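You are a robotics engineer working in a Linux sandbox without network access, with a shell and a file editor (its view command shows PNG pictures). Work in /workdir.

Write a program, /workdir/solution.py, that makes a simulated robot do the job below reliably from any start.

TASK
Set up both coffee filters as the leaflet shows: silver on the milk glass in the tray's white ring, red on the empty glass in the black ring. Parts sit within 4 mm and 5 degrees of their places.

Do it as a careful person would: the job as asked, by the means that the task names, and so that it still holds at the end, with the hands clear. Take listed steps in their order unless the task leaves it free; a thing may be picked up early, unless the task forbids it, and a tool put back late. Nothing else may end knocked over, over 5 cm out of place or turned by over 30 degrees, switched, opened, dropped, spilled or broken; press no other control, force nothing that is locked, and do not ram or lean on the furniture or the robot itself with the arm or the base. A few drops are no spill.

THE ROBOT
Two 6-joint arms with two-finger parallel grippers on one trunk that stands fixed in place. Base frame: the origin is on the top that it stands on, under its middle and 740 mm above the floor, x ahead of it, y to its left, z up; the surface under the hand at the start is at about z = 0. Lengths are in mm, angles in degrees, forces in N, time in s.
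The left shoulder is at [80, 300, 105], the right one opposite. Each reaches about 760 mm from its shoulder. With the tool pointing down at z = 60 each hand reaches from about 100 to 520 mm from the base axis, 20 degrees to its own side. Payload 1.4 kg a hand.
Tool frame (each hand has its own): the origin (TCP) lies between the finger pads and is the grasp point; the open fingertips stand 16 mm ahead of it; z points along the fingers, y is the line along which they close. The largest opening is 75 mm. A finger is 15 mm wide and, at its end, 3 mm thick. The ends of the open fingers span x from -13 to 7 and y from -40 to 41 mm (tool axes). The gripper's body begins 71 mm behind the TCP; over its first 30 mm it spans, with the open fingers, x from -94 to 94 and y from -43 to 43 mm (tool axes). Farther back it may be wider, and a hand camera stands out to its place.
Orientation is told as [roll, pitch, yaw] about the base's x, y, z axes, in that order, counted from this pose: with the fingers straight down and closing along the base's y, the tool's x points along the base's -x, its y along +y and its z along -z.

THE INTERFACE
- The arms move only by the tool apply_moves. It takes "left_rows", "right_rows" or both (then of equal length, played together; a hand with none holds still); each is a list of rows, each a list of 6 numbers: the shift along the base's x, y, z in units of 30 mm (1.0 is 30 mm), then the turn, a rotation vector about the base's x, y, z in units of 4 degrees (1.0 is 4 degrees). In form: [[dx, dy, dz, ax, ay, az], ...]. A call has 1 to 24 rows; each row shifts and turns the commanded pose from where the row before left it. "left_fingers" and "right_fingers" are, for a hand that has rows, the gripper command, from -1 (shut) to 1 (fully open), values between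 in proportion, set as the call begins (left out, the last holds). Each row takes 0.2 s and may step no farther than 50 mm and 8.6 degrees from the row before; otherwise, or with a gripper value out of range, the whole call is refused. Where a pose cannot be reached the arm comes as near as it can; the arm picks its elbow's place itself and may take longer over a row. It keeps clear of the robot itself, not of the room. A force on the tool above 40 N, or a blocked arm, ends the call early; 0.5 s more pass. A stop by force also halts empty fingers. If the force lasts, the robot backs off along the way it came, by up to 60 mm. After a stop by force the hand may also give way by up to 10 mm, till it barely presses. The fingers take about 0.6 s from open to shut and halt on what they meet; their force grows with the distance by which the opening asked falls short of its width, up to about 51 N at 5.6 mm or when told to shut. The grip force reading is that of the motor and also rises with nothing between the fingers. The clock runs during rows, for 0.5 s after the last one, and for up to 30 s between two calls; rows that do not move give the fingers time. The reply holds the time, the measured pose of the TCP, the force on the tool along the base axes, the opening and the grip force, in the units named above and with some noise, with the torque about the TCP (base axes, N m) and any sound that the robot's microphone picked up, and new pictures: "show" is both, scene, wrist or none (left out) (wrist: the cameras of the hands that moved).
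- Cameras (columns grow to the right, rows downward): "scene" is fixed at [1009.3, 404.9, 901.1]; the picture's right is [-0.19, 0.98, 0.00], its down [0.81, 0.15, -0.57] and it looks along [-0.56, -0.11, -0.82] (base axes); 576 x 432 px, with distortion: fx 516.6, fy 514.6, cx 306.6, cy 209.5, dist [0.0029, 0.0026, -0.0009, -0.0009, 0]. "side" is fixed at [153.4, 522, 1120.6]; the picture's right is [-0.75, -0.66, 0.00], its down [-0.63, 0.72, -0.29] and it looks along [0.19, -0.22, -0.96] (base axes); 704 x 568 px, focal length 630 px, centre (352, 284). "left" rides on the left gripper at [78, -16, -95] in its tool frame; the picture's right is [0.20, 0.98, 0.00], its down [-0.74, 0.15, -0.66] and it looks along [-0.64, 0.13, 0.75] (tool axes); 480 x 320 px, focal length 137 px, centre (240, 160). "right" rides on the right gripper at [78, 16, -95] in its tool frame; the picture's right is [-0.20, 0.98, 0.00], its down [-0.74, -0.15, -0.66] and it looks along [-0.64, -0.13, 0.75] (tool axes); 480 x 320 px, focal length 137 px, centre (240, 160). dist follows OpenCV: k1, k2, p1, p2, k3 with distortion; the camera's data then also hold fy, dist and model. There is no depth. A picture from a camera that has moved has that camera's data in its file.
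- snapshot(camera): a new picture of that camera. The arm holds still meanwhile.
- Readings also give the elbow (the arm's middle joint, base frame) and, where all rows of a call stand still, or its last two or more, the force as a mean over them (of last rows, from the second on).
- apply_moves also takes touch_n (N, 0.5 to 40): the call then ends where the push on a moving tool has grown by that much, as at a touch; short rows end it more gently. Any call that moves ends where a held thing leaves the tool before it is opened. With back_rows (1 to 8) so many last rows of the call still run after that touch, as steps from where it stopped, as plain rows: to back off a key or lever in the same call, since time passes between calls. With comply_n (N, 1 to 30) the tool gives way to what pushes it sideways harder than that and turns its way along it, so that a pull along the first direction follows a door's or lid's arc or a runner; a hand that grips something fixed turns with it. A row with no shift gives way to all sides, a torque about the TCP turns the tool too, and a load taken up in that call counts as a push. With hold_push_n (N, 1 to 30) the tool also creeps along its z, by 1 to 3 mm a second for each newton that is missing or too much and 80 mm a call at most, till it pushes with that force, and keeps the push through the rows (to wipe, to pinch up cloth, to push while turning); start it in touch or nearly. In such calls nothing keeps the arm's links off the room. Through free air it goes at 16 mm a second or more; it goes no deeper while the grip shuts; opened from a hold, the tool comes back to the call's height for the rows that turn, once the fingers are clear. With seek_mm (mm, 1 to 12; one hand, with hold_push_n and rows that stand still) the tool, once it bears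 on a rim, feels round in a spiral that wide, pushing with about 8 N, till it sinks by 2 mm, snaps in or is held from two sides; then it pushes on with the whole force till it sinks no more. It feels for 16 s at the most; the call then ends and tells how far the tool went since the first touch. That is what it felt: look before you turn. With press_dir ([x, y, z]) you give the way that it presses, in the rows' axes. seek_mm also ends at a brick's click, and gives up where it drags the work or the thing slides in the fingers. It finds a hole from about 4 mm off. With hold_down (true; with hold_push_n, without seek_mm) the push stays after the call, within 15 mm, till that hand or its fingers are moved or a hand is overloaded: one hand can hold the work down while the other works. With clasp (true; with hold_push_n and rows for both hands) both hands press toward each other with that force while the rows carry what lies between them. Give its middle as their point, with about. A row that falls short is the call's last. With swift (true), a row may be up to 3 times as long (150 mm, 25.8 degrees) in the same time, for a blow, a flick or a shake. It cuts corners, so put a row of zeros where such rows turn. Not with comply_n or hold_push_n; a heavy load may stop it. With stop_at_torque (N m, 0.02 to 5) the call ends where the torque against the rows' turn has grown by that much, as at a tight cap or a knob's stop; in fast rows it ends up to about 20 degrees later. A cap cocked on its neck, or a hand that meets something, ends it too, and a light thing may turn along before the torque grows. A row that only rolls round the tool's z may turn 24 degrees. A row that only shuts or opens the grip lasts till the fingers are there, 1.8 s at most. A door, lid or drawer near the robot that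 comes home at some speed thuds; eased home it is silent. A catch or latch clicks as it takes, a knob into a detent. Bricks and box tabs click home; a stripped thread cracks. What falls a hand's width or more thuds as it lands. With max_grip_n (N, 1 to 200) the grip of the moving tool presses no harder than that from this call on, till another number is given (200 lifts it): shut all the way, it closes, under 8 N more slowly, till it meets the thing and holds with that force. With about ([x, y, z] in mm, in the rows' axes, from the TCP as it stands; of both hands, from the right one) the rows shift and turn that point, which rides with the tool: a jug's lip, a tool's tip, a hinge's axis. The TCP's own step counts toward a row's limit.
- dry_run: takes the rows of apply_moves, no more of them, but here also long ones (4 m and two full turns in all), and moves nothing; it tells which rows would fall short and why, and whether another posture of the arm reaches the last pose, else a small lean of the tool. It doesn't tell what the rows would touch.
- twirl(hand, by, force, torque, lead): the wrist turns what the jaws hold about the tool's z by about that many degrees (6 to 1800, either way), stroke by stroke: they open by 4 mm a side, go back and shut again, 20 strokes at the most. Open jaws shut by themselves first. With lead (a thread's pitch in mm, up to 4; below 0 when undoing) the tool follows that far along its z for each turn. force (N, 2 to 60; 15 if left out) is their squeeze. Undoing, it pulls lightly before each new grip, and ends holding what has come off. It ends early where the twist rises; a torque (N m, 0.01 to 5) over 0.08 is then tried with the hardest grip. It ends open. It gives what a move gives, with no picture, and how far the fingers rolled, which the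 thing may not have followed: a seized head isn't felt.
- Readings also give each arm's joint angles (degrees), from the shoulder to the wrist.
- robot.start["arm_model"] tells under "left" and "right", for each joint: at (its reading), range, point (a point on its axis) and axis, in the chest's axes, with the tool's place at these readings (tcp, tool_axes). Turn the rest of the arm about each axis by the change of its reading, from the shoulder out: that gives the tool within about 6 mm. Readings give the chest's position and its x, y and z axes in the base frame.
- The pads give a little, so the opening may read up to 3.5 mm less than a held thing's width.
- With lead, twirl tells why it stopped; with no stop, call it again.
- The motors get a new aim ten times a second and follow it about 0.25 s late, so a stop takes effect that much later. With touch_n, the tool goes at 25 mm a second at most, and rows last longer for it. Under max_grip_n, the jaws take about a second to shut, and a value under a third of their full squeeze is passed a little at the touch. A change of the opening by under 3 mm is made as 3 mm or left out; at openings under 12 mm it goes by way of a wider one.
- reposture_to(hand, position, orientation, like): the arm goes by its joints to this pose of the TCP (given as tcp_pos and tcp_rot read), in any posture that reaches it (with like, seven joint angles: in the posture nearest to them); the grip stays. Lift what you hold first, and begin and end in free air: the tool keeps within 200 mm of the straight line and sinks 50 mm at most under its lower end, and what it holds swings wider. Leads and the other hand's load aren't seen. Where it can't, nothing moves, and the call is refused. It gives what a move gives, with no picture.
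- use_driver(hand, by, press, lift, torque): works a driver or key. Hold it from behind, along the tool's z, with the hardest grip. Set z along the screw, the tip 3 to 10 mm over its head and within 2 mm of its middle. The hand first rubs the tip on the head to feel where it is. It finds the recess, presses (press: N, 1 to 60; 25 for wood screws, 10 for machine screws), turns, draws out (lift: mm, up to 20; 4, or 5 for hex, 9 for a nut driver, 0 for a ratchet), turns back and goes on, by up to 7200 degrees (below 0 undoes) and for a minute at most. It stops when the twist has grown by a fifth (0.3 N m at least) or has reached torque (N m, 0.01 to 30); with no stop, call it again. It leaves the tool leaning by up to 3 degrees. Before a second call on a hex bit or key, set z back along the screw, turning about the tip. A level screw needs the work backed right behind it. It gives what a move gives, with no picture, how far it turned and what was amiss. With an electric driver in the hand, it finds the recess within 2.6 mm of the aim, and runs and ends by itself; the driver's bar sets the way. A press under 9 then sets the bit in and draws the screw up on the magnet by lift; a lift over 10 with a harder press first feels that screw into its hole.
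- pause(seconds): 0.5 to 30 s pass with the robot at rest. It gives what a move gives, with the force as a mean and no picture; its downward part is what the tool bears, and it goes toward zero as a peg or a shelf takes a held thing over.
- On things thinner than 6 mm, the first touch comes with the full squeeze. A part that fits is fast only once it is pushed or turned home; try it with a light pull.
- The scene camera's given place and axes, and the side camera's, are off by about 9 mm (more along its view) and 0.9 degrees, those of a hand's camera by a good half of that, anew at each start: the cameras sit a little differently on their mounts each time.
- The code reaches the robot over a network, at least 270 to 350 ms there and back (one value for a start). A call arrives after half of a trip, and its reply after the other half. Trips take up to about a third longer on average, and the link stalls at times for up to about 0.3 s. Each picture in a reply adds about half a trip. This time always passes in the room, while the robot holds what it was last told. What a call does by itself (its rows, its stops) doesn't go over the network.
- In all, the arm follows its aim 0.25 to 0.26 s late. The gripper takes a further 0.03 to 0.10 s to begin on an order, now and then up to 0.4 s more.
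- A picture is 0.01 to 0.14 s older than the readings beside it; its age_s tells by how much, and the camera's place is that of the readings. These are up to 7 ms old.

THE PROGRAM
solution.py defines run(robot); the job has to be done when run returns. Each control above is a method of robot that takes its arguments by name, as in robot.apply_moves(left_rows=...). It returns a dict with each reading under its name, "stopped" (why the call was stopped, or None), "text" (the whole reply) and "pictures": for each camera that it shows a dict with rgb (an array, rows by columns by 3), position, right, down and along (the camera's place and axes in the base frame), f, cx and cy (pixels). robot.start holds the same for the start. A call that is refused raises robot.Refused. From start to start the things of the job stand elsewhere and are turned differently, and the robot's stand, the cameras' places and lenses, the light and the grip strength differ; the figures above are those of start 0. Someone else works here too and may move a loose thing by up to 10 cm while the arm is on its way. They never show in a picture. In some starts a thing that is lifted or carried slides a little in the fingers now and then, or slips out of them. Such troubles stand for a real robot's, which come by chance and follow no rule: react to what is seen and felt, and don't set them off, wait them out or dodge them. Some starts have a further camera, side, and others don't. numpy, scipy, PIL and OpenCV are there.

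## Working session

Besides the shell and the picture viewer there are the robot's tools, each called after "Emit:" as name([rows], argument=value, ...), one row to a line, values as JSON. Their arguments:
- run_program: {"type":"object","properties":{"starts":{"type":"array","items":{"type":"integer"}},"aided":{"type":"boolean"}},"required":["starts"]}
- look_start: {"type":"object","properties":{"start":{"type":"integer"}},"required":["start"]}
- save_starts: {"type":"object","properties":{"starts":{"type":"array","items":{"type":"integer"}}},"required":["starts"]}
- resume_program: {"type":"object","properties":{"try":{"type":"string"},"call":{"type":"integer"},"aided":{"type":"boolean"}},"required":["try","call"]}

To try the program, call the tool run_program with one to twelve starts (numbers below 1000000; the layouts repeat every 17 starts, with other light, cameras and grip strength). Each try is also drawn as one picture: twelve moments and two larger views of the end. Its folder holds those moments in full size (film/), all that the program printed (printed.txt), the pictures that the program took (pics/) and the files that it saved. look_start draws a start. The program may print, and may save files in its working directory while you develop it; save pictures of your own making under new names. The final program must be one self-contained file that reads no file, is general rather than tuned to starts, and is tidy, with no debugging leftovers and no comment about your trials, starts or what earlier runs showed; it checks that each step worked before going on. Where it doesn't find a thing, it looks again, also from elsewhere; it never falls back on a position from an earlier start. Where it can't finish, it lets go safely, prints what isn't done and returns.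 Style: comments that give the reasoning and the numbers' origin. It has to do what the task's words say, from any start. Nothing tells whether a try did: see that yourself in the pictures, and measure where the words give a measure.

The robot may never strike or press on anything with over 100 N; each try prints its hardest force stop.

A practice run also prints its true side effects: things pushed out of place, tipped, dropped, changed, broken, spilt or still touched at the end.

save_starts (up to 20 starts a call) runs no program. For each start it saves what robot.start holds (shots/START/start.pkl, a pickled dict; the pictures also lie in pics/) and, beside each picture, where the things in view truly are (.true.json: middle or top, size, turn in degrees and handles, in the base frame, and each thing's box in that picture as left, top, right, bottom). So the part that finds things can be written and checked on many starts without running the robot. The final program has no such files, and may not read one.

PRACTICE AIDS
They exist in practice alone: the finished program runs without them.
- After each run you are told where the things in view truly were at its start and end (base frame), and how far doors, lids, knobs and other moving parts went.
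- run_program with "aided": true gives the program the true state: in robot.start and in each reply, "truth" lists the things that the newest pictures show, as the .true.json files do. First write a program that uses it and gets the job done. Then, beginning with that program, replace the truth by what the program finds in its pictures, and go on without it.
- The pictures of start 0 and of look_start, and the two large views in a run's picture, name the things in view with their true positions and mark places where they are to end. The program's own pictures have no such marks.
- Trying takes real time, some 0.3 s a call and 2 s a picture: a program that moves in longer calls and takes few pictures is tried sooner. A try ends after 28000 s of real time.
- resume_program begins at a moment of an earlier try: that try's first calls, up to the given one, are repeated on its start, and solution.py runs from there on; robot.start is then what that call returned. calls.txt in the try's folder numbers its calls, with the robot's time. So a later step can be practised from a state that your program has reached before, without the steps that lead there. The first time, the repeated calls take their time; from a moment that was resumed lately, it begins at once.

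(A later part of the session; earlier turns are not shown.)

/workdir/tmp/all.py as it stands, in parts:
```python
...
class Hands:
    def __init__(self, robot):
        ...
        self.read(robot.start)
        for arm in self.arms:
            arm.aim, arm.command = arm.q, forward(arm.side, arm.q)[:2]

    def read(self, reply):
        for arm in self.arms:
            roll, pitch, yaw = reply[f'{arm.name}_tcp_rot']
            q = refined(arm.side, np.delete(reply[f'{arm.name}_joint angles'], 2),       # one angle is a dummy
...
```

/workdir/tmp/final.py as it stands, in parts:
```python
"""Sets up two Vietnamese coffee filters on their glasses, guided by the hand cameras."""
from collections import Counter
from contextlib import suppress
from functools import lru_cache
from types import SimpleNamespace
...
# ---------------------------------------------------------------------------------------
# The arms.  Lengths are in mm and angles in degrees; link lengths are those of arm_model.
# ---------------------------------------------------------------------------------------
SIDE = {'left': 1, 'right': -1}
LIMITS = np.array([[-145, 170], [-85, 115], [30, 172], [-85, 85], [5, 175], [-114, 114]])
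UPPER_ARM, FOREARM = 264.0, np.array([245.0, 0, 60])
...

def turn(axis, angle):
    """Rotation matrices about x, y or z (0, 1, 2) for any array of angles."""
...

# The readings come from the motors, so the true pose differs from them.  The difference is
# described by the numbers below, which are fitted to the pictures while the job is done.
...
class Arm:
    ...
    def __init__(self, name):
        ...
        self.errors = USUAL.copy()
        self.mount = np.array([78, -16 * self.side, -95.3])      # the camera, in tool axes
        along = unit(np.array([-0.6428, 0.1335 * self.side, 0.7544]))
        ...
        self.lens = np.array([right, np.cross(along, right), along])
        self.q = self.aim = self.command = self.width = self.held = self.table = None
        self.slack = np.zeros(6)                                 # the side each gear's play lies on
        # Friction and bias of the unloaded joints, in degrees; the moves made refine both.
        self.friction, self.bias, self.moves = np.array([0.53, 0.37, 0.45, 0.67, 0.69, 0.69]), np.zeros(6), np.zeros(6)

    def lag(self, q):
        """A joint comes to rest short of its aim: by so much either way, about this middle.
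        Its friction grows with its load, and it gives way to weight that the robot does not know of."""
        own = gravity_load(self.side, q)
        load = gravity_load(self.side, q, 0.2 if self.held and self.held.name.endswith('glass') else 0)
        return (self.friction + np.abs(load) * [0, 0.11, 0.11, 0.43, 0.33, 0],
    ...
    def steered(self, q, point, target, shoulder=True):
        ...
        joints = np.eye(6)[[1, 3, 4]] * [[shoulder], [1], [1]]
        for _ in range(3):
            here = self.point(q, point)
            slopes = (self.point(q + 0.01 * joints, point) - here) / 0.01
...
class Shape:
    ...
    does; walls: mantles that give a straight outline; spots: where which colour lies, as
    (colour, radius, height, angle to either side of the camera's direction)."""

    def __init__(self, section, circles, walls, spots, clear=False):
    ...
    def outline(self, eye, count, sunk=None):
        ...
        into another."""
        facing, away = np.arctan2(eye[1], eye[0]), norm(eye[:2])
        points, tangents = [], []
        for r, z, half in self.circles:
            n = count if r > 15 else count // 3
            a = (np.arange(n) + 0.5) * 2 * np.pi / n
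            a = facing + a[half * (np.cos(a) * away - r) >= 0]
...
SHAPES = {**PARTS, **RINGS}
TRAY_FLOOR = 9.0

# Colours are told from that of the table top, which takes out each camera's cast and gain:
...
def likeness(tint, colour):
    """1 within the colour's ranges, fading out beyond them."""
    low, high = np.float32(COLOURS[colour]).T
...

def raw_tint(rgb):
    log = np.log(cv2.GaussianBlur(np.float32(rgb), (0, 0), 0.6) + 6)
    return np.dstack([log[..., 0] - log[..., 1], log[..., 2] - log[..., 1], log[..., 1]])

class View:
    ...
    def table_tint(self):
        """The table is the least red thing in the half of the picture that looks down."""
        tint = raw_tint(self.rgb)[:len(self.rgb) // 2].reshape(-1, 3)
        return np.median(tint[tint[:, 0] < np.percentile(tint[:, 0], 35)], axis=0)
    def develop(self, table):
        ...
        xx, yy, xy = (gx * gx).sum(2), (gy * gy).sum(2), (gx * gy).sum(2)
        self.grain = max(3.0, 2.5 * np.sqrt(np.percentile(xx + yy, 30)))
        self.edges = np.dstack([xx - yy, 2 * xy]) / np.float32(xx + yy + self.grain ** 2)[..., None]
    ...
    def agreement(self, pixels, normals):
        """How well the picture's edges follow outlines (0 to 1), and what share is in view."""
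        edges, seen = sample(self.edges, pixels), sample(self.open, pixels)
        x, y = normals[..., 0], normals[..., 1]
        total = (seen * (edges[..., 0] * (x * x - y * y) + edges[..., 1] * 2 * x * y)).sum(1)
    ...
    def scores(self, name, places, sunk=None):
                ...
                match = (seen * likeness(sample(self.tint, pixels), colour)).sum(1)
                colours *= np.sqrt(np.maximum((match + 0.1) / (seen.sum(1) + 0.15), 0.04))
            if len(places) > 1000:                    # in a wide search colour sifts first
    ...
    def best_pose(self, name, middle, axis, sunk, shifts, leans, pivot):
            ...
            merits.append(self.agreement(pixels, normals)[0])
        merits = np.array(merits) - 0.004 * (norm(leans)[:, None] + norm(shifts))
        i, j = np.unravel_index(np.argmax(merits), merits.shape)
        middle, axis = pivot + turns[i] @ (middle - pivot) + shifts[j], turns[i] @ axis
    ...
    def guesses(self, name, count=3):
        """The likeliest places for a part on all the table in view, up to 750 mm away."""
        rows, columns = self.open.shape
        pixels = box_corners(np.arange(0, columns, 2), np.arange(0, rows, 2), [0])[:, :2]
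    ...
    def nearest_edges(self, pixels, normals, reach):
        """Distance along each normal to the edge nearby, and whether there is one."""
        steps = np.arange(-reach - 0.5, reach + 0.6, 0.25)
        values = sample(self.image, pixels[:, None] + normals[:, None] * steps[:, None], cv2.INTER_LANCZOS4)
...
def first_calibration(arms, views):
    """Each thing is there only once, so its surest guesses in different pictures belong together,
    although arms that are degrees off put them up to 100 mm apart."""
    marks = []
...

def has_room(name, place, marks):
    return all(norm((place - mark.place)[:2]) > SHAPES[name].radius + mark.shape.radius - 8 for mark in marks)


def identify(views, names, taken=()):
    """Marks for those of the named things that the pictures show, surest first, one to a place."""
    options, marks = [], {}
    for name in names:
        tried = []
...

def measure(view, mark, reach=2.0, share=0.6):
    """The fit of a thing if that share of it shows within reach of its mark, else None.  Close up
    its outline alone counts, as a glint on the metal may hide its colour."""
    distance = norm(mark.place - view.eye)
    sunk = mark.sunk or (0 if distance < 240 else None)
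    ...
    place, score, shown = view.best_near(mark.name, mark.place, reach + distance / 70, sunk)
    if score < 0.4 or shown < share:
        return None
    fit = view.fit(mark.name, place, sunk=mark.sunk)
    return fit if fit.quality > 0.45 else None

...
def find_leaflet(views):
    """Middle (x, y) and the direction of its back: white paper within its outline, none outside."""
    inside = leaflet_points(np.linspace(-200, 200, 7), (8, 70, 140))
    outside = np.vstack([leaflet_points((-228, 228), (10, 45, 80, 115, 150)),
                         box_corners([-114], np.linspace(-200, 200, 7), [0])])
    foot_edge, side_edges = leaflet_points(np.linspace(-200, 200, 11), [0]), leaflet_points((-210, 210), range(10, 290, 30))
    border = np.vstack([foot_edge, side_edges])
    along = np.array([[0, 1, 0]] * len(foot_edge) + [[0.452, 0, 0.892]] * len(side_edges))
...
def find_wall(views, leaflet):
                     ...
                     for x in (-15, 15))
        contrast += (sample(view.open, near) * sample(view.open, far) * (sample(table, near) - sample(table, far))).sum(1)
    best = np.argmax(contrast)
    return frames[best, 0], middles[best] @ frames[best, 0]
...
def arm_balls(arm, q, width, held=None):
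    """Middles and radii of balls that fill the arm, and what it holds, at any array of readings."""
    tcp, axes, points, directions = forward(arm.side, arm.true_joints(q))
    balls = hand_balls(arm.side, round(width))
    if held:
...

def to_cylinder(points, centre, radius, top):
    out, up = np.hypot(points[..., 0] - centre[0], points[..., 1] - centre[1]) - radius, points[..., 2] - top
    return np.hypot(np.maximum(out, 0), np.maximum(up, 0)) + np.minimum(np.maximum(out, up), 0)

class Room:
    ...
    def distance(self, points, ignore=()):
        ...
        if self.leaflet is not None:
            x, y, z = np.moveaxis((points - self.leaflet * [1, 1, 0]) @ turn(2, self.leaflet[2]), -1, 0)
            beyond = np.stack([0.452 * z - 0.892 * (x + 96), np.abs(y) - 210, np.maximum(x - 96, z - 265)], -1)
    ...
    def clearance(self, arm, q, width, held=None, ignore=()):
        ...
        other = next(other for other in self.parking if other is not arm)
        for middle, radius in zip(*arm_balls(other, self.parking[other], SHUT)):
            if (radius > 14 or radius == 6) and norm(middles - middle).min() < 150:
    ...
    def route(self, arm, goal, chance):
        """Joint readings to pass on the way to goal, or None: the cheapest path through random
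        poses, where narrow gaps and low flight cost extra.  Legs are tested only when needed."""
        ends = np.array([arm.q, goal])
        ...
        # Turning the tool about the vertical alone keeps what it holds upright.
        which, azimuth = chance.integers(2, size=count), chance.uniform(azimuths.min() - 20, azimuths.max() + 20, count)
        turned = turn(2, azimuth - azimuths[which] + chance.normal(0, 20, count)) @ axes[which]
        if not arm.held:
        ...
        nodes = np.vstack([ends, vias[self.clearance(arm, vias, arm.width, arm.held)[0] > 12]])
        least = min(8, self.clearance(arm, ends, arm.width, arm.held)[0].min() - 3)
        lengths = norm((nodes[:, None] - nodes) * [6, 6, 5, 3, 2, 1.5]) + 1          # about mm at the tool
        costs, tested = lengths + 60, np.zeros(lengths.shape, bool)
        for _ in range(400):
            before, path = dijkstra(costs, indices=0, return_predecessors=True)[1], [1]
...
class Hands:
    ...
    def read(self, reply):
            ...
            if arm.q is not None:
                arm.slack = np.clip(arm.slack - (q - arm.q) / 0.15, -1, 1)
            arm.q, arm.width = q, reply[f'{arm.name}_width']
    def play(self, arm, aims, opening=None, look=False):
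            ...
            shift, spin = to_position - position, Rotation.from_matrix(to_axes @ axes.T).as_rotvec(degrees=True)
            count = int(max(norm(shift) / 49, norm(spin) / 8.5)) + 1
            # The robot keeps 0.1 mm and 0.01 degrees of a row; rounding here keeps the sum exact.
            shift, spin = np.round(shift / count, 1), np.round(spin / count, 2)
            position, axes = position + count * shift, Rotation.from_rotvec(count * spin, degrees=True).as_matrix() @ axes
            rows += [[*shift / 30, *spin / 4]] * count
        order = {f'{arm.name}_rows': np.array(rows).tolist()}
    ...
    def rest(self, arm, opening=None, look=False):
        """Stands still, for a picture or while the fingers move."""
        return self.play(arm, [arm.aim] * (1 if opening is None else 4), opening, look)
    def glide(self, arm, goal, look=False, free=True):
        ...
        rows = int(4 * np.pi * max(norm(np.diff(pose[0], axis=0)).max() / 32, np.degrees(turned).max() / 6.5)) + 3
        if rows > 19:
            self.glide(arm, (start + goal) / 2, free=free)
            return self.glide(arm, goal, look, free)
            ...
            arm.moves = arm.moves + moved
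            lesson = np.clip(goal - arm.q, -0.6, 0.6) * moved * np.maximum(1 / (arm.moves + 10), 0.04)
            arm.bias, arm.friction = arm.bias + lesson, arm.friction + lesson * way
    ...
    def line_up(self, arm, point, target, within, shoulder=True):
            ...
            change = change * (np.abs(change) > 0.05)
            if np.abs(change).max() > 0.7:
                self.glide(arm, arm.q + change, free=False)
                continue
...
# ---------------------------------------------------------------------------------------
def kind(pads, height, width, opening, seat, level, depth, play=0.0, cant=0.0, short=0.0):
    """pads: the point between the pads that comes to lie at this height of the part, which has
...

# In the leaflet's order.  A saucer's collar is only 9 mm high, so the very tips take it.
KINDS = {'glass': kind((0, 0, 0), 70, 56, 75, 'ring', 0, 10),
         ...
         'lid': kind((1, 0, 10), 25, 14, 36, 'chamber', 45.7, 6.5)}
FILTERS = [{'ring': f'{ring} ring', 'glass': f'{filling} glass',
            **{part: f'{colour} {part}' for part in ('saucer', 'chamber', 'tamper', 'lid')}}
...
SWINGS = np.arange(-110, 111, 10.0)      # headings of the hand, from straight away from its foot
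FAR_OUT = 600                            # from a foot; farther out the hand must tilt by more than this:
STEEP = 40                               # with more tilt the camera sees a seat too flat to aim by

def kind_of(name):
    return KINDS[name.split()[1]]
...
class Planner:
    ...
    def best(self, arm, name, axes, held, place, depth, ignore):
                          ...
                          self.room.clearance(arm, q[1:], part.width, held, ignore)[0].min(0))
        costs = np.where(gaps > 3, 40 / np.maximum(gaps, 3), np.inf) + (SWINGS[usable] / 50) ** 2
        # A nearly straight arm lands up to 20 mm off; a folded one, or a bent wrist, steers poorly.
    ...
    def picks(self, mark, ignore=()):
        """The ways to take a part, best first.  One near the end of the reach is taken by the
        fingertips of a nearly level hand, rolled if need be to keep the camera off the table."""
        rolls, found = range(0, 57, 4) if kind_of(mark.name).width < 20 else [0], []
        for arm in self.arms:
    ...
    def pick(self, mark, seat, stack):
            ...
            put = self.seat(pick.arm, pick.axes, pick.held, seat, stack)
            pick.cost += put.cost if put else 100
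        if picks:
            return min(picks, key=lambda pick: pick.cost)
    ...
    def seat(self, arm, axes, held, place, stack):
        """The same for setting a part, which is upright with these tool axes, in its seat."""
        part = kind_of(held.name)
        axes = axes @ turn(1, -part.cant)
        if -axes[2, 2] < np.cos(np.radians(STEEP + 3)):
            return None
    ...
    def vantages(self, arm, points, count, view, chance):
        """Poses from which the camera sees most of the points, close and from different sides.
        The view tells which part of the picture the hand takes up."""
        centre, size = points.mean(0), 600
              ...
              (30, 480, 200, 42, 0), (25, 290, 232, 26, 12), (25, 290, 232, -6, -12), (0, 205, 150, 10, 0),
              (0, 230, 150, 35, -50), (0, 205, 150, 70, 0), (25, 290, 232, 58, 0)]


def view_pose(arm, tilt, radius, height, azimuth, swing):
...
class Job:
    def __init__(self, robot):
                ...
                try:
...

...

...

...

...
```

```bash
cd /workdir; cat > tmp/e.py <<'EOF'
import sys; sys.path.insert(0,'/workdir/dev')
from ed import *
# ================= arms
sub(A,'''"""Sets up two Vietnamese coffee filters on their glasses, guided by the hand cameras."""
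''','''"""Sets up two Vietnamese coffee filters on their glasses, in the leaflet's order.

The arms are soft and their readings are degrees off, while the seats leave only 1 to 4 mm of
play.  So all is measured with the hand cameras: the parts' outlines are fitted to the pictures,
and each such sighting refines both the map and a model of the arm's errors.  Just before a grip
or an entry, the hand and its aim are measured in one close picture, in which what remains of
these errors cancels.  Each part is inspected in its seat before the next one is taken.

Lengths are in mm and angles in degrees.  q is an arm's joint readings, from the shoulder out.
"""
''')
sub(A,'''# The arms.  Lengths are in mm and angles in degrees; link lengths are those of arm_model.
''','''# The arms.  Link lengths and joint ranges are those of arm_model.
''')
sub(A,'''LIMITS = np.array''','''# The ranges keep 3 degrees in reserve, and the elbow bent, since a straight arm cannot be steered.
LIMITS = np.array''')
sub(A,'''def turn(axis''','''def turn(axis''')
sub(A,'''# The readings come from the motors, so''','''# The readings come from the motors, so''')
sub(A,'''# the camera, in tool axes''','''# the camera as given, in tool axes''')
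sub(A,'''        self.q = self.aim = self.command = self.width = self.held = self.table = None
''','''        self.q = self.width = None                               # the last readings
        self.aim = self.command = None                           # the last order, as joints and as a pose
        self.held = self.table = None                            # its load; the table's colour in its camera
''')
sub(A,'''        # Friction and bias of the unloaded joints, in degrees; the moves made refine both.
        self.friction, self.bias, self.moves = np.array([0.53, 0.37, 0.45, 0.67, 0.69, 0.69]), np.zeros(6), np.zeros(6)
''','''        # Friction and bias of the unloaded joints, as is usual for them; each move refines both.
        self.friction, self.bias = np.array([0.53, 0.37, 0.45, 0.67, 0.69, 0.69]), np.zeros(6)
        self.moves = np.zeros(6)
''')
sub(A,'''        Its friction grows with its load, and it gives way to weight that the robot does not know of."""
''','''        Its friction grows with its load, and it gives way to weight that the robot does not know of.
        The factors are degrees per N m, measured for each joint; only a glass (0.2 kg) weighs enough."""
''')
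sub(A,'''        for _ in range(3):
            here = self.point(q, point)''','''        for _ in range(3):           # Newton steps, damped so that a joint left out stays still
            here = self.point(q, point)''')
# ================= seeing
sub(B,'''    (colour, radius, height, angle to either side of the camera's direction)."""
''','''    (colour, radius, height, angle to either side of the camera's direction).  A clear part
    hides none of its own edges."""
''')
sub(B,'''        facing, away = np.arctan2(eye[1], eye[0]), norm(eye[:2])
''','''        facing, away = np.arctan2(eye[1], eye[0]), norm(eye[:2])
''')
sub(B,"            n = count if r > 15 else count // 3\n","            n = count if r > 15 else count // 3          # a knob's circle is a third as long\n")
sub(B,"TRAY_FLOOR = 9.0\n","TRAY_FLOOR = 9.0                        # above the table\n")
sub(B,'''    """1 within the colour's ranges, fading out beyond them."""''','''    """1 within the colour's ranges, fading out beyond them over about the pictures' grain."""''')
sub(B,'''def raw_tint(rgb):
''','''def raw_tint(rgb):
    """Colours as logarithms; the 6 grey levels that are added keep the grain of dark pixels small."""
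''')
sub(B,'''        """The table is the least red thing in the half of the picture that looks down."""
''','''        """The table is the least red thing in the half of the picture that looks down, and
        fills more than a third of it."""
''')
sub(B,'''        self.grain = max(3.0,''','''        # The smoothest 30 % of a picture show only its grain; an edge is 2.5 times as steep.
        self.grain = max(3.0,''')
sub(B,'''        """How well the picture's edges follow outlines (0 to 1), and what share is in view."""
''','''        """How well the picture's edges follow outlines (0 to 1), and what share is in view.
        With less than 40 % in view an outline cannot get the full score."""
''')
sub(B,'''                colours *= np.sqrt(''','''                # A spot out of view counts for 0.8, and one of the wrong colour for 0.2.
                colours *= np.sqrt(''')
sub(B,'''        merits = np.array(merits) - 0.004 * (norm(leans)[:, None] + norm(shifts))
''','''        merits = np.array(merits) - 0.004 * (norm(leans)[:, None] + norm(shifts))    # per degree and mm
''')
sub(B,'''        """The likeliest places for a part on all the table in view, up to 750 mm away."""
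''','''        """The likeliest places for a part on all the table in view, up to 750 mm away, where the
        smallest part is still 8 pixels wide.  Areas without edges are skipped."""
''')
sub(B,'''        """Distance along each normal to the edge nearby, and whether there is one."""
''','''        """Distance along each normal to the edge nearby, and whether there is one.  Among plain
        edges (25 grey levels a pixel) the nearest wins; a parabola places it between the samples."""
''')
# ================= map
sub(C,'''    although arms that are degrees off put them up to 100 mm apart."""''','''    although arms that are degrees off put them up to 100 mm apart.  The tolerance is then drawn
    in step by step, which sheds the wrong guesses."""''')
sub(C,'''def has_room(name, place, marks):
''','''def has_room(name, place, marks):
    """Two things cannot stand in one place; 8 mm allow for the errors of both marks."""
''')
sub(C,'''    """Marks for those of the named things that the pictures show, surest first, one to a place."""
''','''    """Marks for those of the named things that the pictures show, surest first, one to a place.
    A thing that is there scores 0.6 or more, and a likeness under 0.4."""
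''')
between(C,'def measure(view','zzz' if 0 else '    distance = norm(mark.place','''def measure(view, mark, reach=2.0, share=0.6, least=0.4):
    """The fit of a thing if that share of it shows within reach of its mark with at least this
    score, else None.  The mark may be off by another degree (1 / 70) as seen from the camera.
    Beyond 520 mm the edges blur together; within 240 mm the outline alone counts, as a glint on
    the metal may hide its colour."""
''')
sub(C,"    if score < 0.4 or shown < share:","    if score < least or shown < share:")
sub(C,"return fit if fit.quality > 0.45 else None","return fit if fit.quality > least + 0.05 else None")
# ================= room
sub(D,'''    """Middle (x, y) and the direction of its back: white paper within its outline, none outside."""
''','''    """Middle (x, y) and the direction of its back, and the merit of that: white paper within its
    outline, none outside, and edges along it.  It stands ahead of the robot and faces it."""
''')
sub(D,'''    foot_edge, side_edges = leaflet_points(np.linspace(-200, 200, 11), [0]), leaflet_points((-210, 210), range(10, 290, 30))
''','''    foot_edge = leaflet_points(np.linspace(-200, 200, 11), [0])
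    side_edges = leaflet_points((-210, 210), range(10, 290, 30))
''')
sub(D,'''        contrast += (sample(view.open, near) * sample(view.open, far) * (sample(table, near) - sample(table, far))).sum(1)
''','''        seen = sample(view.open, near) * sample(view.open, far)
        contrast += (seen * (sample(table, near) - sample(table, far))).sum(1)
''')
sub(D,'''    """Middles and radii of balls that fill the arm, and what it holds, at any array of readings."""
''','''    """Middles and radii of balls that fill the arm, and what it holds, at any array of readings.
    The links and motors are up to 90 mm thick."""
''')
sub(D,'''def to_cylinder(points, centre, radius, top):
''','''def to_cylinder(points, centre, radius, top):
    """Distance to an upright cylinder; below 0 inside it."""
''')
sub(D,'''            x, y, z = np.moveaxis((points - self.leaflet''','''            # A wedge, 265 mm high; its place and that of the wall are good to 5 and 15 mm.
            x, y, z = np.moveaxis((points - self.leaflet''')
sub(D,'''        for middle, radius in zip(*arm_balls(other''','''        # Of the waiting arm the large balls and two in each finger will do, with 15 mm to spare.
        for middle, radius in zip(*arm_balls(other''')
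sub(D,'''        poses, where narrow gaps and low flight cost extra.  Legs are tested only when needed."""''','''        poses.  Gaps under 35 mm, flight under 100 mm (a glass is 82 high) and tilting the load
        cost extra.  Legs are tested, every 15 mm, only when a path needs them."""''')
sub(D,'''        which, azimuth = chance.integers(2, size=count), chance.uniform(azimuths.min() - 20, azimuths.max() + 20, count)
''','''        which = chance.integers(2, size=count)
        azimuth = chance.uniform(azimuths.min() - 20, azimuths.max() + 20, count)
''')
sub(D,'''        least = min(8, self.clearance''','''        # No leg may have under 8 mm of room, unless the way begins or ends in a tighter spot.
        least = min(8, self.clearance''')
sub(D,"        costs, tested = lengths + 60, np.zeros(lengths.shape, bool)\n","        costs, tested = lengths + 60, np.zeros(lengths.shape, bool)                  # 60 for each halt\n")
# ================= moving
sub(E,'''                arm.slack = np.clip(''','''                # A motor takes up its gear's play within the first 0.3 degrees after it turns back.
                arm.slack = np.clip(''')
sub(E,"            count = int(max(norm(shift) / 49, norm(spin) / 8.5)) + 1\n","            count = int(max(norm(shift) / 49, norm(spin) / 8.5)) + 1     # a row may go 50 mm and 8.6 degrees\n")
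sub(E,'''            position, axes = position + count * shift, Rotation.from_rotvec(count * spin, degrees=True).as_matrix() @ axes
''','''            position = position + count * shift
            axes = Rotation.from_rotvec(count * spin, degrees=True).as_matrix() @ axes
''')
sub(E,'''        """Stands still, for a picture or while the fingers move."""''','''        """Stands still, for a picture or for the second or so in which the fingers move."""''')
sub(E,"        if rows > 19:\n","        if rows > 19:                # with the rows that settle it, the move must fit into a call's 24\n")
sub(E,'''            lesson = np.clip(''','''            # The usual values weigh as much as 10 moves; no move counts for less than one in 25.
            lesson = np.clip(''')
sub(E,"            if np.abs(change).max() > 0.7:\n","            if np.abs(change).max() > 0.7:           # more than the friction: a plain move does it\n")
# ================= planning
between(F,'def kind(pads',"# In the leaflet's order.",'''@dataclass
class Kind:
    pads: tuple          # the point between the pads, in tool axes, that comes to lie ...
    height: float        # ... at this height of the part,
    width: float         # where it is this wide
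    opening: float       # of the fingers as they come down round it
    seat: str            # what takes it,
    level: float         # how far above the seat's underside it rests,
    depth: float         # and how far below the seat's rim
    play: float = 0      # how far off the seat's middle it may well be aimed
    cant: float = 0      # its tilt as it goes in
    short: float = 0     # how far above its place its middle is when it is let go


''')
between(F,"# In the leaflet's order.",'FILTERS = ','''# In the leaflet's order.  A saucer's collar is only 9 mm high, so the very tips take it.  The
# tamper's disc has just 1.1 mm of play, but canted it is narrower and its low edge leads it in;
# let go with that edge 4 mm above the coffee, it drops flat.
KINDS = {'glass': Kind((0, 0, 0), 70, 56, 75, 'ring', 0, 10),
         'saucer': Kind((2, 0, 14), 14.2, 59, 75, 'glass', 75, 7, play=0.4),
         'chamber': Kind((0, 0, 0), 44, 50, 72, 'saucer', 8.7, 9.3, play=1.0),
         'tamper': Kind((1, 0, 10), 34, 12, 36, 'chamber', 16.4, 32, cant=26, short=14),
         'lid': Kind((1, 0, 10), 25, 14, 36, 'chamber', 45.7, 6.5)}
''')
sub(A,'from functools import','from dataclasses import dataclass\nfrom functools import')
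between(F,'FAR_OUT = 600','def kind_of','''FAR_OUT = 600                            # from a foot; farther out only a nearly level hand gets down
STEEP = 43                               # with more tilt the camera sees a seat too flat to aim by


''')
sub(F,"np.radians(STEEP + 3)","np.radians(STEEP)")
sub(F,'''        costs = np.where(gaps > 3,''','''        # The arms are true to about 3 mm, so a gap must be wider than that, and the wider the better.
        costs = np.where(gaps > 3,''')
sub(F,'''        fingertips of a nearly level hand, rolled if need be to keep the camera off the table."""''','''        fingertips of a nearly level hand, rolled if need be to keep the camera off the table.
        A tilt of 10 degrees is best: it shows the part well and lets the hand reach a seat."""''')
sub(F,'''        """The same for setting a part, which is upright with these tool axes, in its seat."""''','''        """The best way to set a part, which is upright with these tool axes, in its seat, or None."""''')
sub(F,"            pick.cost += put.cost if put else 100\n","            pick.cost += put.cost if put else 100        # it would have to be set down and taken anew\n")
sub(F,'''        """Poses from which the camera sees most of the points, close and from different sides.
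        The view tells which part of the picture the hand takes up."""''','''        """Poses from which the camera sees most of the points, from different sides.  Nothing is
        gained by coming closer than 140 mm or looking down more steeply than 45 degrees.  The
        view tells which part of the picture the hand takes up."""''')
# ================= job
sub(G,'''        """A part that does not show at its mark may have been moved and show plainly nearby."""
''','''        """A part that does not show at its mark may have been moved, by 100 mm at most, and
        show plainly nearby."""
''')
sub(G,'''            if score > 0.68 and share > 0.75 and 8 < norm(place - mark.place) < 140 and has_room(mark.name, place, others):
''','''            plain, nearby = score > 0.68 and share > 0.75, 8 < norm(place - mark.place) < 140
            if plain and nearby and has_room(mark.name, place, others):
''')
sub(G,'''                try:
                    views.append(self.travel(arm, q, True).develop(arm.table))
                except Setback as setback:
                    log('look_from', setback)  # DEV
                    continue
''','''                with suppress(Setback):              # the other poses will do
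                    views.append(self.travel(arm, q, True).develop(arm.table))
''')
sub(G,'''        """Where a thing lies by this close view, in which the arm's errors cancel; None if not there."""
        fit = measure(view, mark, 0 if mark.seat else reach, 0.35)
''','''        """Where a thing lies by this close view, in which the arm's errors cancel; None if not
        there.  The hand hides much of it, and bare table scores under 0.2."""
        fit = measure(view, mark, 0 if mark.seat else reach, share=0.35, least=0.3)
''')
sub(G,'''        fit = view.place().best_pose(held.name, middle + bias, axis, 0, shifts, np.outer(np.arange(-9, 10, 3), closing), pads)
''','''        leans = np.outer(np.arange(-9, 10, 3), closing)
        fit = view.place().best_pose(held.name, middle + bias, axis, 0, shifts, leans, pads)
''')
sub(G,'''        if fit.quality > 0.4 and swivel.magnitude()''','''        # Less than this is the noise of the fit, which is greater for the small parts.
        if fit.quality > 0.4 and swivel.magnitude()''')
sub(G,"        if arm.width < 3:\n            raise Setback(f'the {held.name} has slipped out')","        if arm.width < EMPTY:\n            raise Setback(f'the {held.name} has slipped out')")
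sub(G,"if short > 3.5 or arm.width < 3:","if short > 3.5 or arm.width < EMPTY:")
sub(G,"if arm.held and arm.width < 3:","if arm.held and arm.width < EMPTY:")
sub(G,'''(25, 290, 232, 58, 0)]
''','''(25, 290, 232, 58, 0)]
EMPTY = 3.0          # shut fingers that read less hold nothing: the thinnest stem is 6 mm thick
''')
sub(G,'''            if -3.5 < short < 1.5:
''','''            if -3.5 < short < 1.5:                           # a little low is harmless, as the arm is soft
''')
sub(G,'''    def take(self, pick):
''','''    def take(self, pick):
        """Looks from above, comes down to 7 mm over the grip, looks again, and grips and lifts."""
''')
sub(G,'''        if not part.width - 5 < arm.width''','''        # The pads give by up to 3.5 mm, and a rolled hand holds a knob aslant.
        if not part.width - 5 < arm.width''')
sub(G,'''        arm.held = SimpleNamespace(name=name,''','''        # bias is what the fit errs by in this view; a part that is askew or not sure goes to the table.
        arm.held = SimpleNamespace(name=name,''')
sub(G,'''    def set_on_table(self, arm, server):
''','''    def set_on_table(self, arm, server):
        """Sets the held part down for the server to take, and looks where it has come to stand."""
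''')
sub(G,'''        if self.track(view) > 5 or self.observe(view) and self.marks != known:
            return                                   # something has changed: plan anew
''','''        change = self.track(view)
        self.observe(view)
        if change > 5 or self.marks != known:
            return                                   # something has changed: plan anew
''')
sub(G,'''        """The mark of a part that is thought to sit in its seat."""
''','''        """The mark of a part that is thought to sit in its seat.  From above, a tamper shows
        down to 20 mm over its disc."""
''')
sub(G,'''    def set_in_seat(self, arm, put, base, ring):
''','''    def set_in_seat(self, arm, put, base, ring):
        """Measures the seat, lines the held part up 11 mm over the rim, and lowers it in."""
''')
sub(G,'''        for height in np.linspace(-0.5,''','''        # The shoulder swings the part on an arc, so the wrist lines it up anew every 7.5 mm.  A part
        # that stays more than half a plug's length (3.5 mm) too high has met the rim.
        for height in np.linspace(-0.5,''')
sub(G,'''        """Whether a part sits in its seat, within the leeway of the ring's axis, by views from
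        several sides.  A part that rests on a rim leans by 7 degrees or more."""''','''        """Checks in views from several sides that a part sits in its seat, within the 4 mm and 5
        degrees asked for.  A part that rests on a rim leans by 7 degrees or more."""''')
sub(G,'''        stack = ['tray'] + [other.name for other in map(self.marks.get, filter_of(name).values()) if other and other.seat]
''','''        stack = ['tray'] + [key for key in filter_of(name).values() if key in self.marks and self.marks[key].seat]
''')
sub(G,'''            held = holder.held
            put = held.name == name and not held.askew and self.planner.seat(holder, upright(holder), held, seat, stack)
''','''            ready = holder.held.name == name and not holder.held.askew
            put = self.planner.seat(holder, upright(holder), holder.held, seat, stack) if ready else None
''')
sub(G,'''        self.done, self.unfound, self.resettings = set(), set(), Counter()
''','''        self.done = set()            # parts that have been found to sit well
        self.unfound = set()         # things that a whole search has not turned up
        self.resettings = Counter()  # how often each part has been found to sit badly
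''')
sub(G,'''                if seat_of(name) in self.marks and norm(''','''                # Right above its seat it has most likely dropped in; else it will be searched for.
                if seat_of(name) in self.marks and norm(''')
EOF
python3 tmp/e.py && python3 dev/build.py; awk 'length>120{print FILENAME":"FNR": "length}' tmp/final.py; python3 dev/replay.py 019_start16; sed -n '/^class Job/,$p' tmp/final.py | sed -n '128,330p'
```

```text
/workdir/tmp/final.py 1739 lines; longest 120 []
calls 84 of 403 cpu 52 MB 416
    def take_stock(self, views, names):
        """Gives new marks to those of the named things that the views show."""
        found = identify(views, names, [mark for name, mark in self.marks.items() if name not in names])
        for name, mark in found.items():
            self.set_mark(name, mark)
        for tolerances in ((5, 2.5, 2.5), (2.5, 2.5)):
            for mark in found.values():
                mark.sightings = []
                for fit in filter(None, (measure(view, mark) for view in views)):
                    mark.add(fit)
            adjust(self.arms, [*self.marks.values(), *self.retired], tolerances)
            for view in views:
                view.place()
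        return found

    def look_at(self, arm, points):
        """Views of these points from where the arm is and from three more sides."""
        self.clear_way(arm)
        view = self.hands.rest(arm, look=True).develop(arm.table)
        return [view] + self.look_from(arm, self.planner.vantages(arm, points, 3, view, self.chance))

    def look_round(self, arm, mark):
        return self.look_at(arm, mark.middle + circle(mark.shape.radius + 8, 0, np.arange(0, 360, 45)))

    def nearest_arm(self, place):
        return min(self.arms, key=lambda arm: norm(place - foot(arm.side)))

    def search(self, name):
        """Looks for a thing that has no mark: round its last place first, then all over the table."""
        names = list(RINGS) if name in RINGS else [name]
        last = [mark.place * [1, 1, 0] for mark in self.retired if mark.name == name][-1:]
        for centre in last + list(self.chance.permutation(box_corners((200, 500), (-550, -200, 200, 550), [0]))):
            arm = self.nearest_arm(centre)
            self.hands.rest(arm, SHUT)
            views = self.look_at(arm, centre + box_corners(*[np.arange(-100, 101, 50)] * 2, [20]))
            self.observe(*views)
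            found = self.take_stock(views, names)
            if name in found:
                return
        self.unfound.add(name)
        if name in PARTS and name != self.next_part():
            return
        if name in PARTS and seat_of(name) in self.marks:
            self.set_mark(name, self.seated(name))   # it is nowhere else, so its seat is looked at next
        raise Setback(f'the {name} does not show anywhere on the table')

    def lose(self, mark):
        """A thing in a seat is then looked at from several sides; any other is searched for."""
        if mark.seat and mark.checked:
            self.renew(mark)
        else:
            self.set_mark(mark.name, None)
        raise Setback(f'the {mark.name} is not where it was')

    def remeasure(self, mark, views):
        """Measures a thing afresh in views from several sides, and returns its new mark."""
        self.renew(mark)
        self.observe(*views)
        mark = self.marks[mark.name]
        mark.checked = bool(mark.sightings)
        return mark

    def make_sure(self, mark):
        mark = self.remeasure(mark, self.look_round(self.nearest_arm(mark.place), mark))
        if not mark.checked:
            self.lose(mark)

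    def locate(self, view, mark, reach=3.0):
        """Where a thing lies by this close view, in which the arm's errors cancel; None if not
        there.  The hand hides much of it, and bare table scores under 0.2."""
        fit = measure(view, mark, 0 if mark.seat else reach, share=0.35, least=0.3)
        if not fit:
            return None
        # A thing on the table may have been nudged, which shows plainly across the line of sight.
        # One in a seat is known to about 0.6 mm, so a fit farther off has caught the wrong edges.
        off, sight = fit.middle - mark.middle, unit(mark.middle - view.eye)
        across = norm(np.cross(off, sight))
        spread = 0.6 if mark.seat else 0.7 + across / 2
        spreads = np.array([spread, spread, 0.4 + spread * (abs(sight[2]) < 0.3)])
        stray = mark.seat and (across > 1.6 or norm(off) > 3)
        place = fused([] if stray else [fit], mark.middle, spreads) - mark.shape.middle * UP
        return place

    def track(self, view):
        """Follows the held part, which may slide down or swivel between the pads.  Returns by how
        many mm it has changed its pose."""
        arm, held = view.arm, view.arm.held
        part, height = kind_of(held.name), SHAPES[held.name].middle
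        if arm.width < EMPTY:
            raise Setback(f'the {held.name} has slipped out')
        if held.askew or not view.develop(arm.table).moved_since(held.view, held):
            return 0
        axis, bias, pads = view.axes @ held.axis, view.axes @ held.bias, view.tcp + view.axes @ held.pads
        middle, closing = view.tcp + view.axes @ held.place + height * axis, view.axes[:, 1]
        shifts = box_corners((-3, 0, 3), (-1, 0, 1), np.arange(-18, 9)) @ np.array([np.cross(closing, UP), closing, UP])
        leans = np.outer(np.arange(-9, 10, 3), closing)
        fit = view.place().best_pose(held.name, middle + bias, axis, 0, shifts, leans, pads)
        swivel, before = Rotation.align_vectors([fit.axis], [axis])[0], middle
        # Less than this is the noise of the fit, which is greater for the small parts.
        if fit.quality > 0.4 and swivel.magnitude() > np.radians(1.5 if part.width > 20 else 4):
            axis, middle = fit.axis, pads + swivel.apply(middle - pads)
        slide = norm(np.cross(fit.middle - bias - middle, unit(middle - view.eye)))
        if fit.quality > 0.4 and slide > 0.4:
            middle = fused([fit], middle + bias, np.array([0.25, 0.25, 2]) * slide) - bias
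        change = norm(middle - before) + 25 * norm(axis - view.axes @ held.axis)
        held.place, held.axis = (middle - height * axis - view.tcp) @ view.axes, axis @ view.axes
        held.view = view.place(held)
        return change

    # ----- taking and setting down -----

    def lower(self, arm, point, target, within):
        """The last few millimetres, by the shoulder alone: its error is only in height.  Returns
        how far above the target the point has stayed."""
        short = 0
        for _ in range(2):
            urge = 0.15 * np.sign(short) * np.eye(6)[1]      # the shoulder does not stir for very small steps
            self.hands.glide(arm, self.hands.line_up(arm, point, target, within) + urge, free=False)
            short = (arm.point(arm.q, point) - target)[2]
            if -3.5 < short < 1.5:                           # a little low is harmless, as the arm is soft
                break
        return short

    def rise(self, arm, height):
        self.hands.glide(arm, arm.raised(arm.q, np.zeros(3), height), free=False)

    def take(self, pick):
        """Looks from above, comes down to 7 mm over the grip, looks again, and grips and lifts."""
        arm, mark, pads = pick.arm, pick.mark, pick.held.pads
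        name, part = mark.name, kind_of(mark.name)
        self.travel(arm, pick.hover)
        known = dict(self.marks)
        view = self.observe(self.hands.rest(arm, part.opening, True))
        if self.marks != known:
            return                                   # something has been moved: plan anew
        place = self.locate(view, mark, 8)
        if place is None:
            self.lose(mark)
        self.attempt = arm, pick.at
        q = arm.joints_for(place - pick.axes @ pick.held.place, pick.axes)
        self.hands.glide(arm, arm.raised(q if in_range(q) else pick.at, pads, 7))
        place = self.locate(self.observe(self.hands.rest(arm, look=True)), mark)
        if place is None or self.marks.get(name) is not mark:
            raise Setback(f'the {name} does not show between the fingers')
        self.lower(arm, pads, place + part.height * UP, 1.0)
        self.hands.line_up(arm, pads, place + part.height * UP, 1.0, shoulder=False)
        view = self.hands.rest(arm, 0, True).develop(arm.table)
        # The pads give by up to 3.5 mm, and a rolled hand holds a knob aslant.
        if not part.width - 5 < arm.width < part.width + 4 + pick.roll / 5:
            self.hands.rest(arm, min(part.opening, arm.width + 24))
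            self.renew(mark)
            raise Setback(f'the fingers missed the {name}')
        # The part has not been lifted yet, so its height is known, and the pads have centred it.
        # With these the picture tells how it lies in the hand.
        place = centred(view, place + part.height * UP, 0) - part.height * UP
        fit = view.fit(name, view.best_near(name, place, 4 if pick.roll else 0.5, 0)[0], sunk=0)
        middle = fused([fit] * bool(fit.quality > 0.45), place + mark.shape.middle * UP, (1.0, 1.0, 0.3))
        middle = middle if pick.roll else centred(view, middle, 0.4)
        # bias is what the fit errs by in this view; a part that is askew or not sure goes to the table.
        arm.held = SimpleNamespace(name=name, place=(middle - mark.shape.middle * UP - view.tcp) @ view.axes,
                                   axis=UP @ view.axes, bias=(fit.middle - middle) @ view.axes, view=view,
                                   pads=pads, home=mark, askew=pick.roll > 0, sure=True)
        self.set_mark(name, None)
        self.rise(arm, 12 + (mark.sunk or 0))
        self.track(self.hands.glide(arm, pick.hover, True))

    def let_go(self, arm, hover):
        """Opens just enough, and rises straight out from round the part."""
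        part = kind_of(arm.held.name)
        arm.held = None
        self.hands.rest(arm, min(part.opening, part.width + 12))
        self.rise(arm, 15)
        self.hands.glide(arm, hover)

    def set_on_table(self, arm, server):
        """Sets the held part down for the server to take, and looks where it has come to stand."""
        held = arm.held
        put, spot = self.planner.stage(arm, upright(arm), server)
        view, known = self.travel(arm, put.hover, True), dict(self.marks)
        change = self.track(view)
        self.observe(view)
        if change > 5 or self.marks != known:
            return                                   # something has changed: plan anew
        q = arm.joints_for(spot - put.axes @ held.place, put.axes)
        self.track(self.hands.glide(arm, arm.raised(q if in_range(q) else put.at, held.place, 12), True))
        lowest = min(skin(held), key=lambda point: arm.point(arm.q, point)[2])
        self.lower(arm, lowest, arm.point(arm.q, lowest) * [1, 1, 0] - 0.5 * UP, 5)
        self.set_mark(held.name, Mark(held.name, arm.point(arm.q, held.place) * [1, 1, 0], 0))
        self.let_go(arm, put.hover)
        self.observe(*self.look_round(arm, self.marks[held.name]))

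    def seated(self, name):
        """The mark of a part that is thought to sit in its seat.  From above, a tamper shows
        down to 20 mm over its disc."""
        part, base = kind_of(name), self.marks[seat_of(name)]
        level = base.level + part.level
        return Mark(name, base.place * [1, 1, 0] + level * UP, level, base.name, min(part.depth, 20))

    def set_in_seat(self, arm, put, base, ring):
        """Measures the seat, lines the held part up 11 mm over the rim, and lowers it in."""
        held, part = arm.held, kind_of(arm.held.name)
        view = self.travel(arm, put.hover, True)
        if self.track(view) > 2:
```

```bash
cd /workdir; grep -H -A2 "^STOP" runs/01[2-9]*/out.txt | cut -c6-260 | tr -s ' ' | head -20; grep -h "^survey" runs/01[689]*/out.txt | python3 -c "
import sys,re
S=[sorted((float(b),a) for a,b in re.findall(r\"'([a-z ]+)': ([\d.]+)\",l)) for l in sys.stdin]
print([(len(s),)+s[0] for s in S])"; grep -h "  no .* score" runs/01[2-9]*/out.txt | tr -s ' '
```

```text
[(12, 0.52, 'empty glass'), (12, 0.62, 'empty glass'), (12, 0.68, 'milk glass'), (12, 0.72, 'milk glass'), (12, 0.67, 'empty glass'), (12, 0.66, 'empty glass'), (12, 0.73, 'milk glass'), (12, 0.66, 'empty glass'), (12, 0.68, 'empty glass'), (12, 0.62, 'empty glass'), (12, 0.66, 'empty glass'), (12, 0.68, 'empty glass'), (12, 0.59, 'milk glass'), (12, 0.63, 'empty glass'), (12, 0.67, 'empty glass')]
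 no milk glass score 0.0 shown 1.0 dist 223.49
 no silver tamper score 0.08 shown 1.0 dist 128.31
 no milk glass score 0.12 shown 0.95 dist 125.08
 no red saucer score 0.29 shown 1.0 dist 191.69
 no red saucer score 0.29 shown 1.0 dist 191.32
 no red saucer score 0.29 shown 1.0 dist 188.92
 no red saucer score 0.34 shown 1.0 dist 189.42
 no red saucer score 0.3 shown 1.0 dist 190.13
 no red saucer score 0.28 shown 1.0 dist 193.15
 no red saucer score 0.3 shown 1.0 dist 191.87
 no red saucer score 0.29 shown 1.0 dist 193.35
 no red saucer score 0.28 shown 1.0 dist 196.13
 no red saucer score 0.29 shown 1.0 dist 192.31
 no red saucer score 0.32 shown 1.0 dist 190.69
 no red saucer score 0.29 shown 1.0 dist 193.09
 no milk glass score 0.05 shown 1.0 dist 231.48
 no silver tamper score 0.03 shown 1.0 dist 160.36
 no milk glass score 0.38 shown 1.0 dist 135.13
```

```bash
cd /workdir; cat > tmp/e.py <<'EOF'
import sys; sys.path.insert(0,'/workdir/dev')
from ed import *
sub(C,"    A thing that is there scores 0.6 or more, and a likeness under 0.4.","    Even a glass, the faintest of them, scores over 0.5, so 0.4 leaves a margin.")
sub(D,"    The links and motors are up to 90 mm thick.","    Balls of 45 mm radius take in the links with their motors.")
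between(G,"        place = fused([] if stray","    def track(","""        log('  locate', mark.name, mark.place, off, fit.quality, fit.share, '->', fused([] if stray else [fit], mark.middle, spreads) - mark.middle)  # DEV
        return fused([] if stray else [fit], mark.middle, spreads) - mark.shape.middle * UP

""")
sub(G,'''    def make_sure(self, mark):
''','''    def make_sure(self, mark):
        """Looks round a thing that is about to be taken or to take another, if its mark is in doubt."""
''')
sub(G,'''        for arm in self.arms:
            if arm.held and arm.width < EMPTY:
''','''        for arm in self.arms:
            if arm.held:
                with suppress(Setback):
                    self.hands.rest(arm, 0)          # fingers that have lost their load need time to meet
            if arm.held and arm.width < EMPTY:
''')
EOF
python3 tmp/e.py && python3 dev/build.py /workdir/solution.py; cat > dev/check.py <<'EOF'
"""python3 dev/check.py < text of run_program's reply lines : offsets from the ring axes"""
import sys,re,numpy as np
Z=dict(glass=50,saucer=93,chamber=119,tamper=128,lid=154)
for l in sys.stdin:
    if 'coffee tray' not in l:continue
    T={n.strip():(np.array(p.split(','),float),float(a)) for n,p,a in re.findall(r'([a-z ]+) middle \[(.*?)\], turned (\S+)',l)}
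    c,a=T.pop('coffee tray');u=np.array([np.cos(np.radians(a)),np.sin(np.radians(a))]);T.pop('leaflet',0)
    o={n:(np.linalg.norm(p[:2]-c[:2]-u*(-62 if n[:4] in('milk','silv') else 62)),p[2]-Z[n.split()[-1]]) for n,(p,_) in T.items()}
    print(len(o),'max off %.1f'%max(v[0] for v in o.values()),'max dz',max(abs(v[1]) for v in o.values()))
EOF
```

```text
/workdir/solution.py 1742 lines; longest 120 []
```

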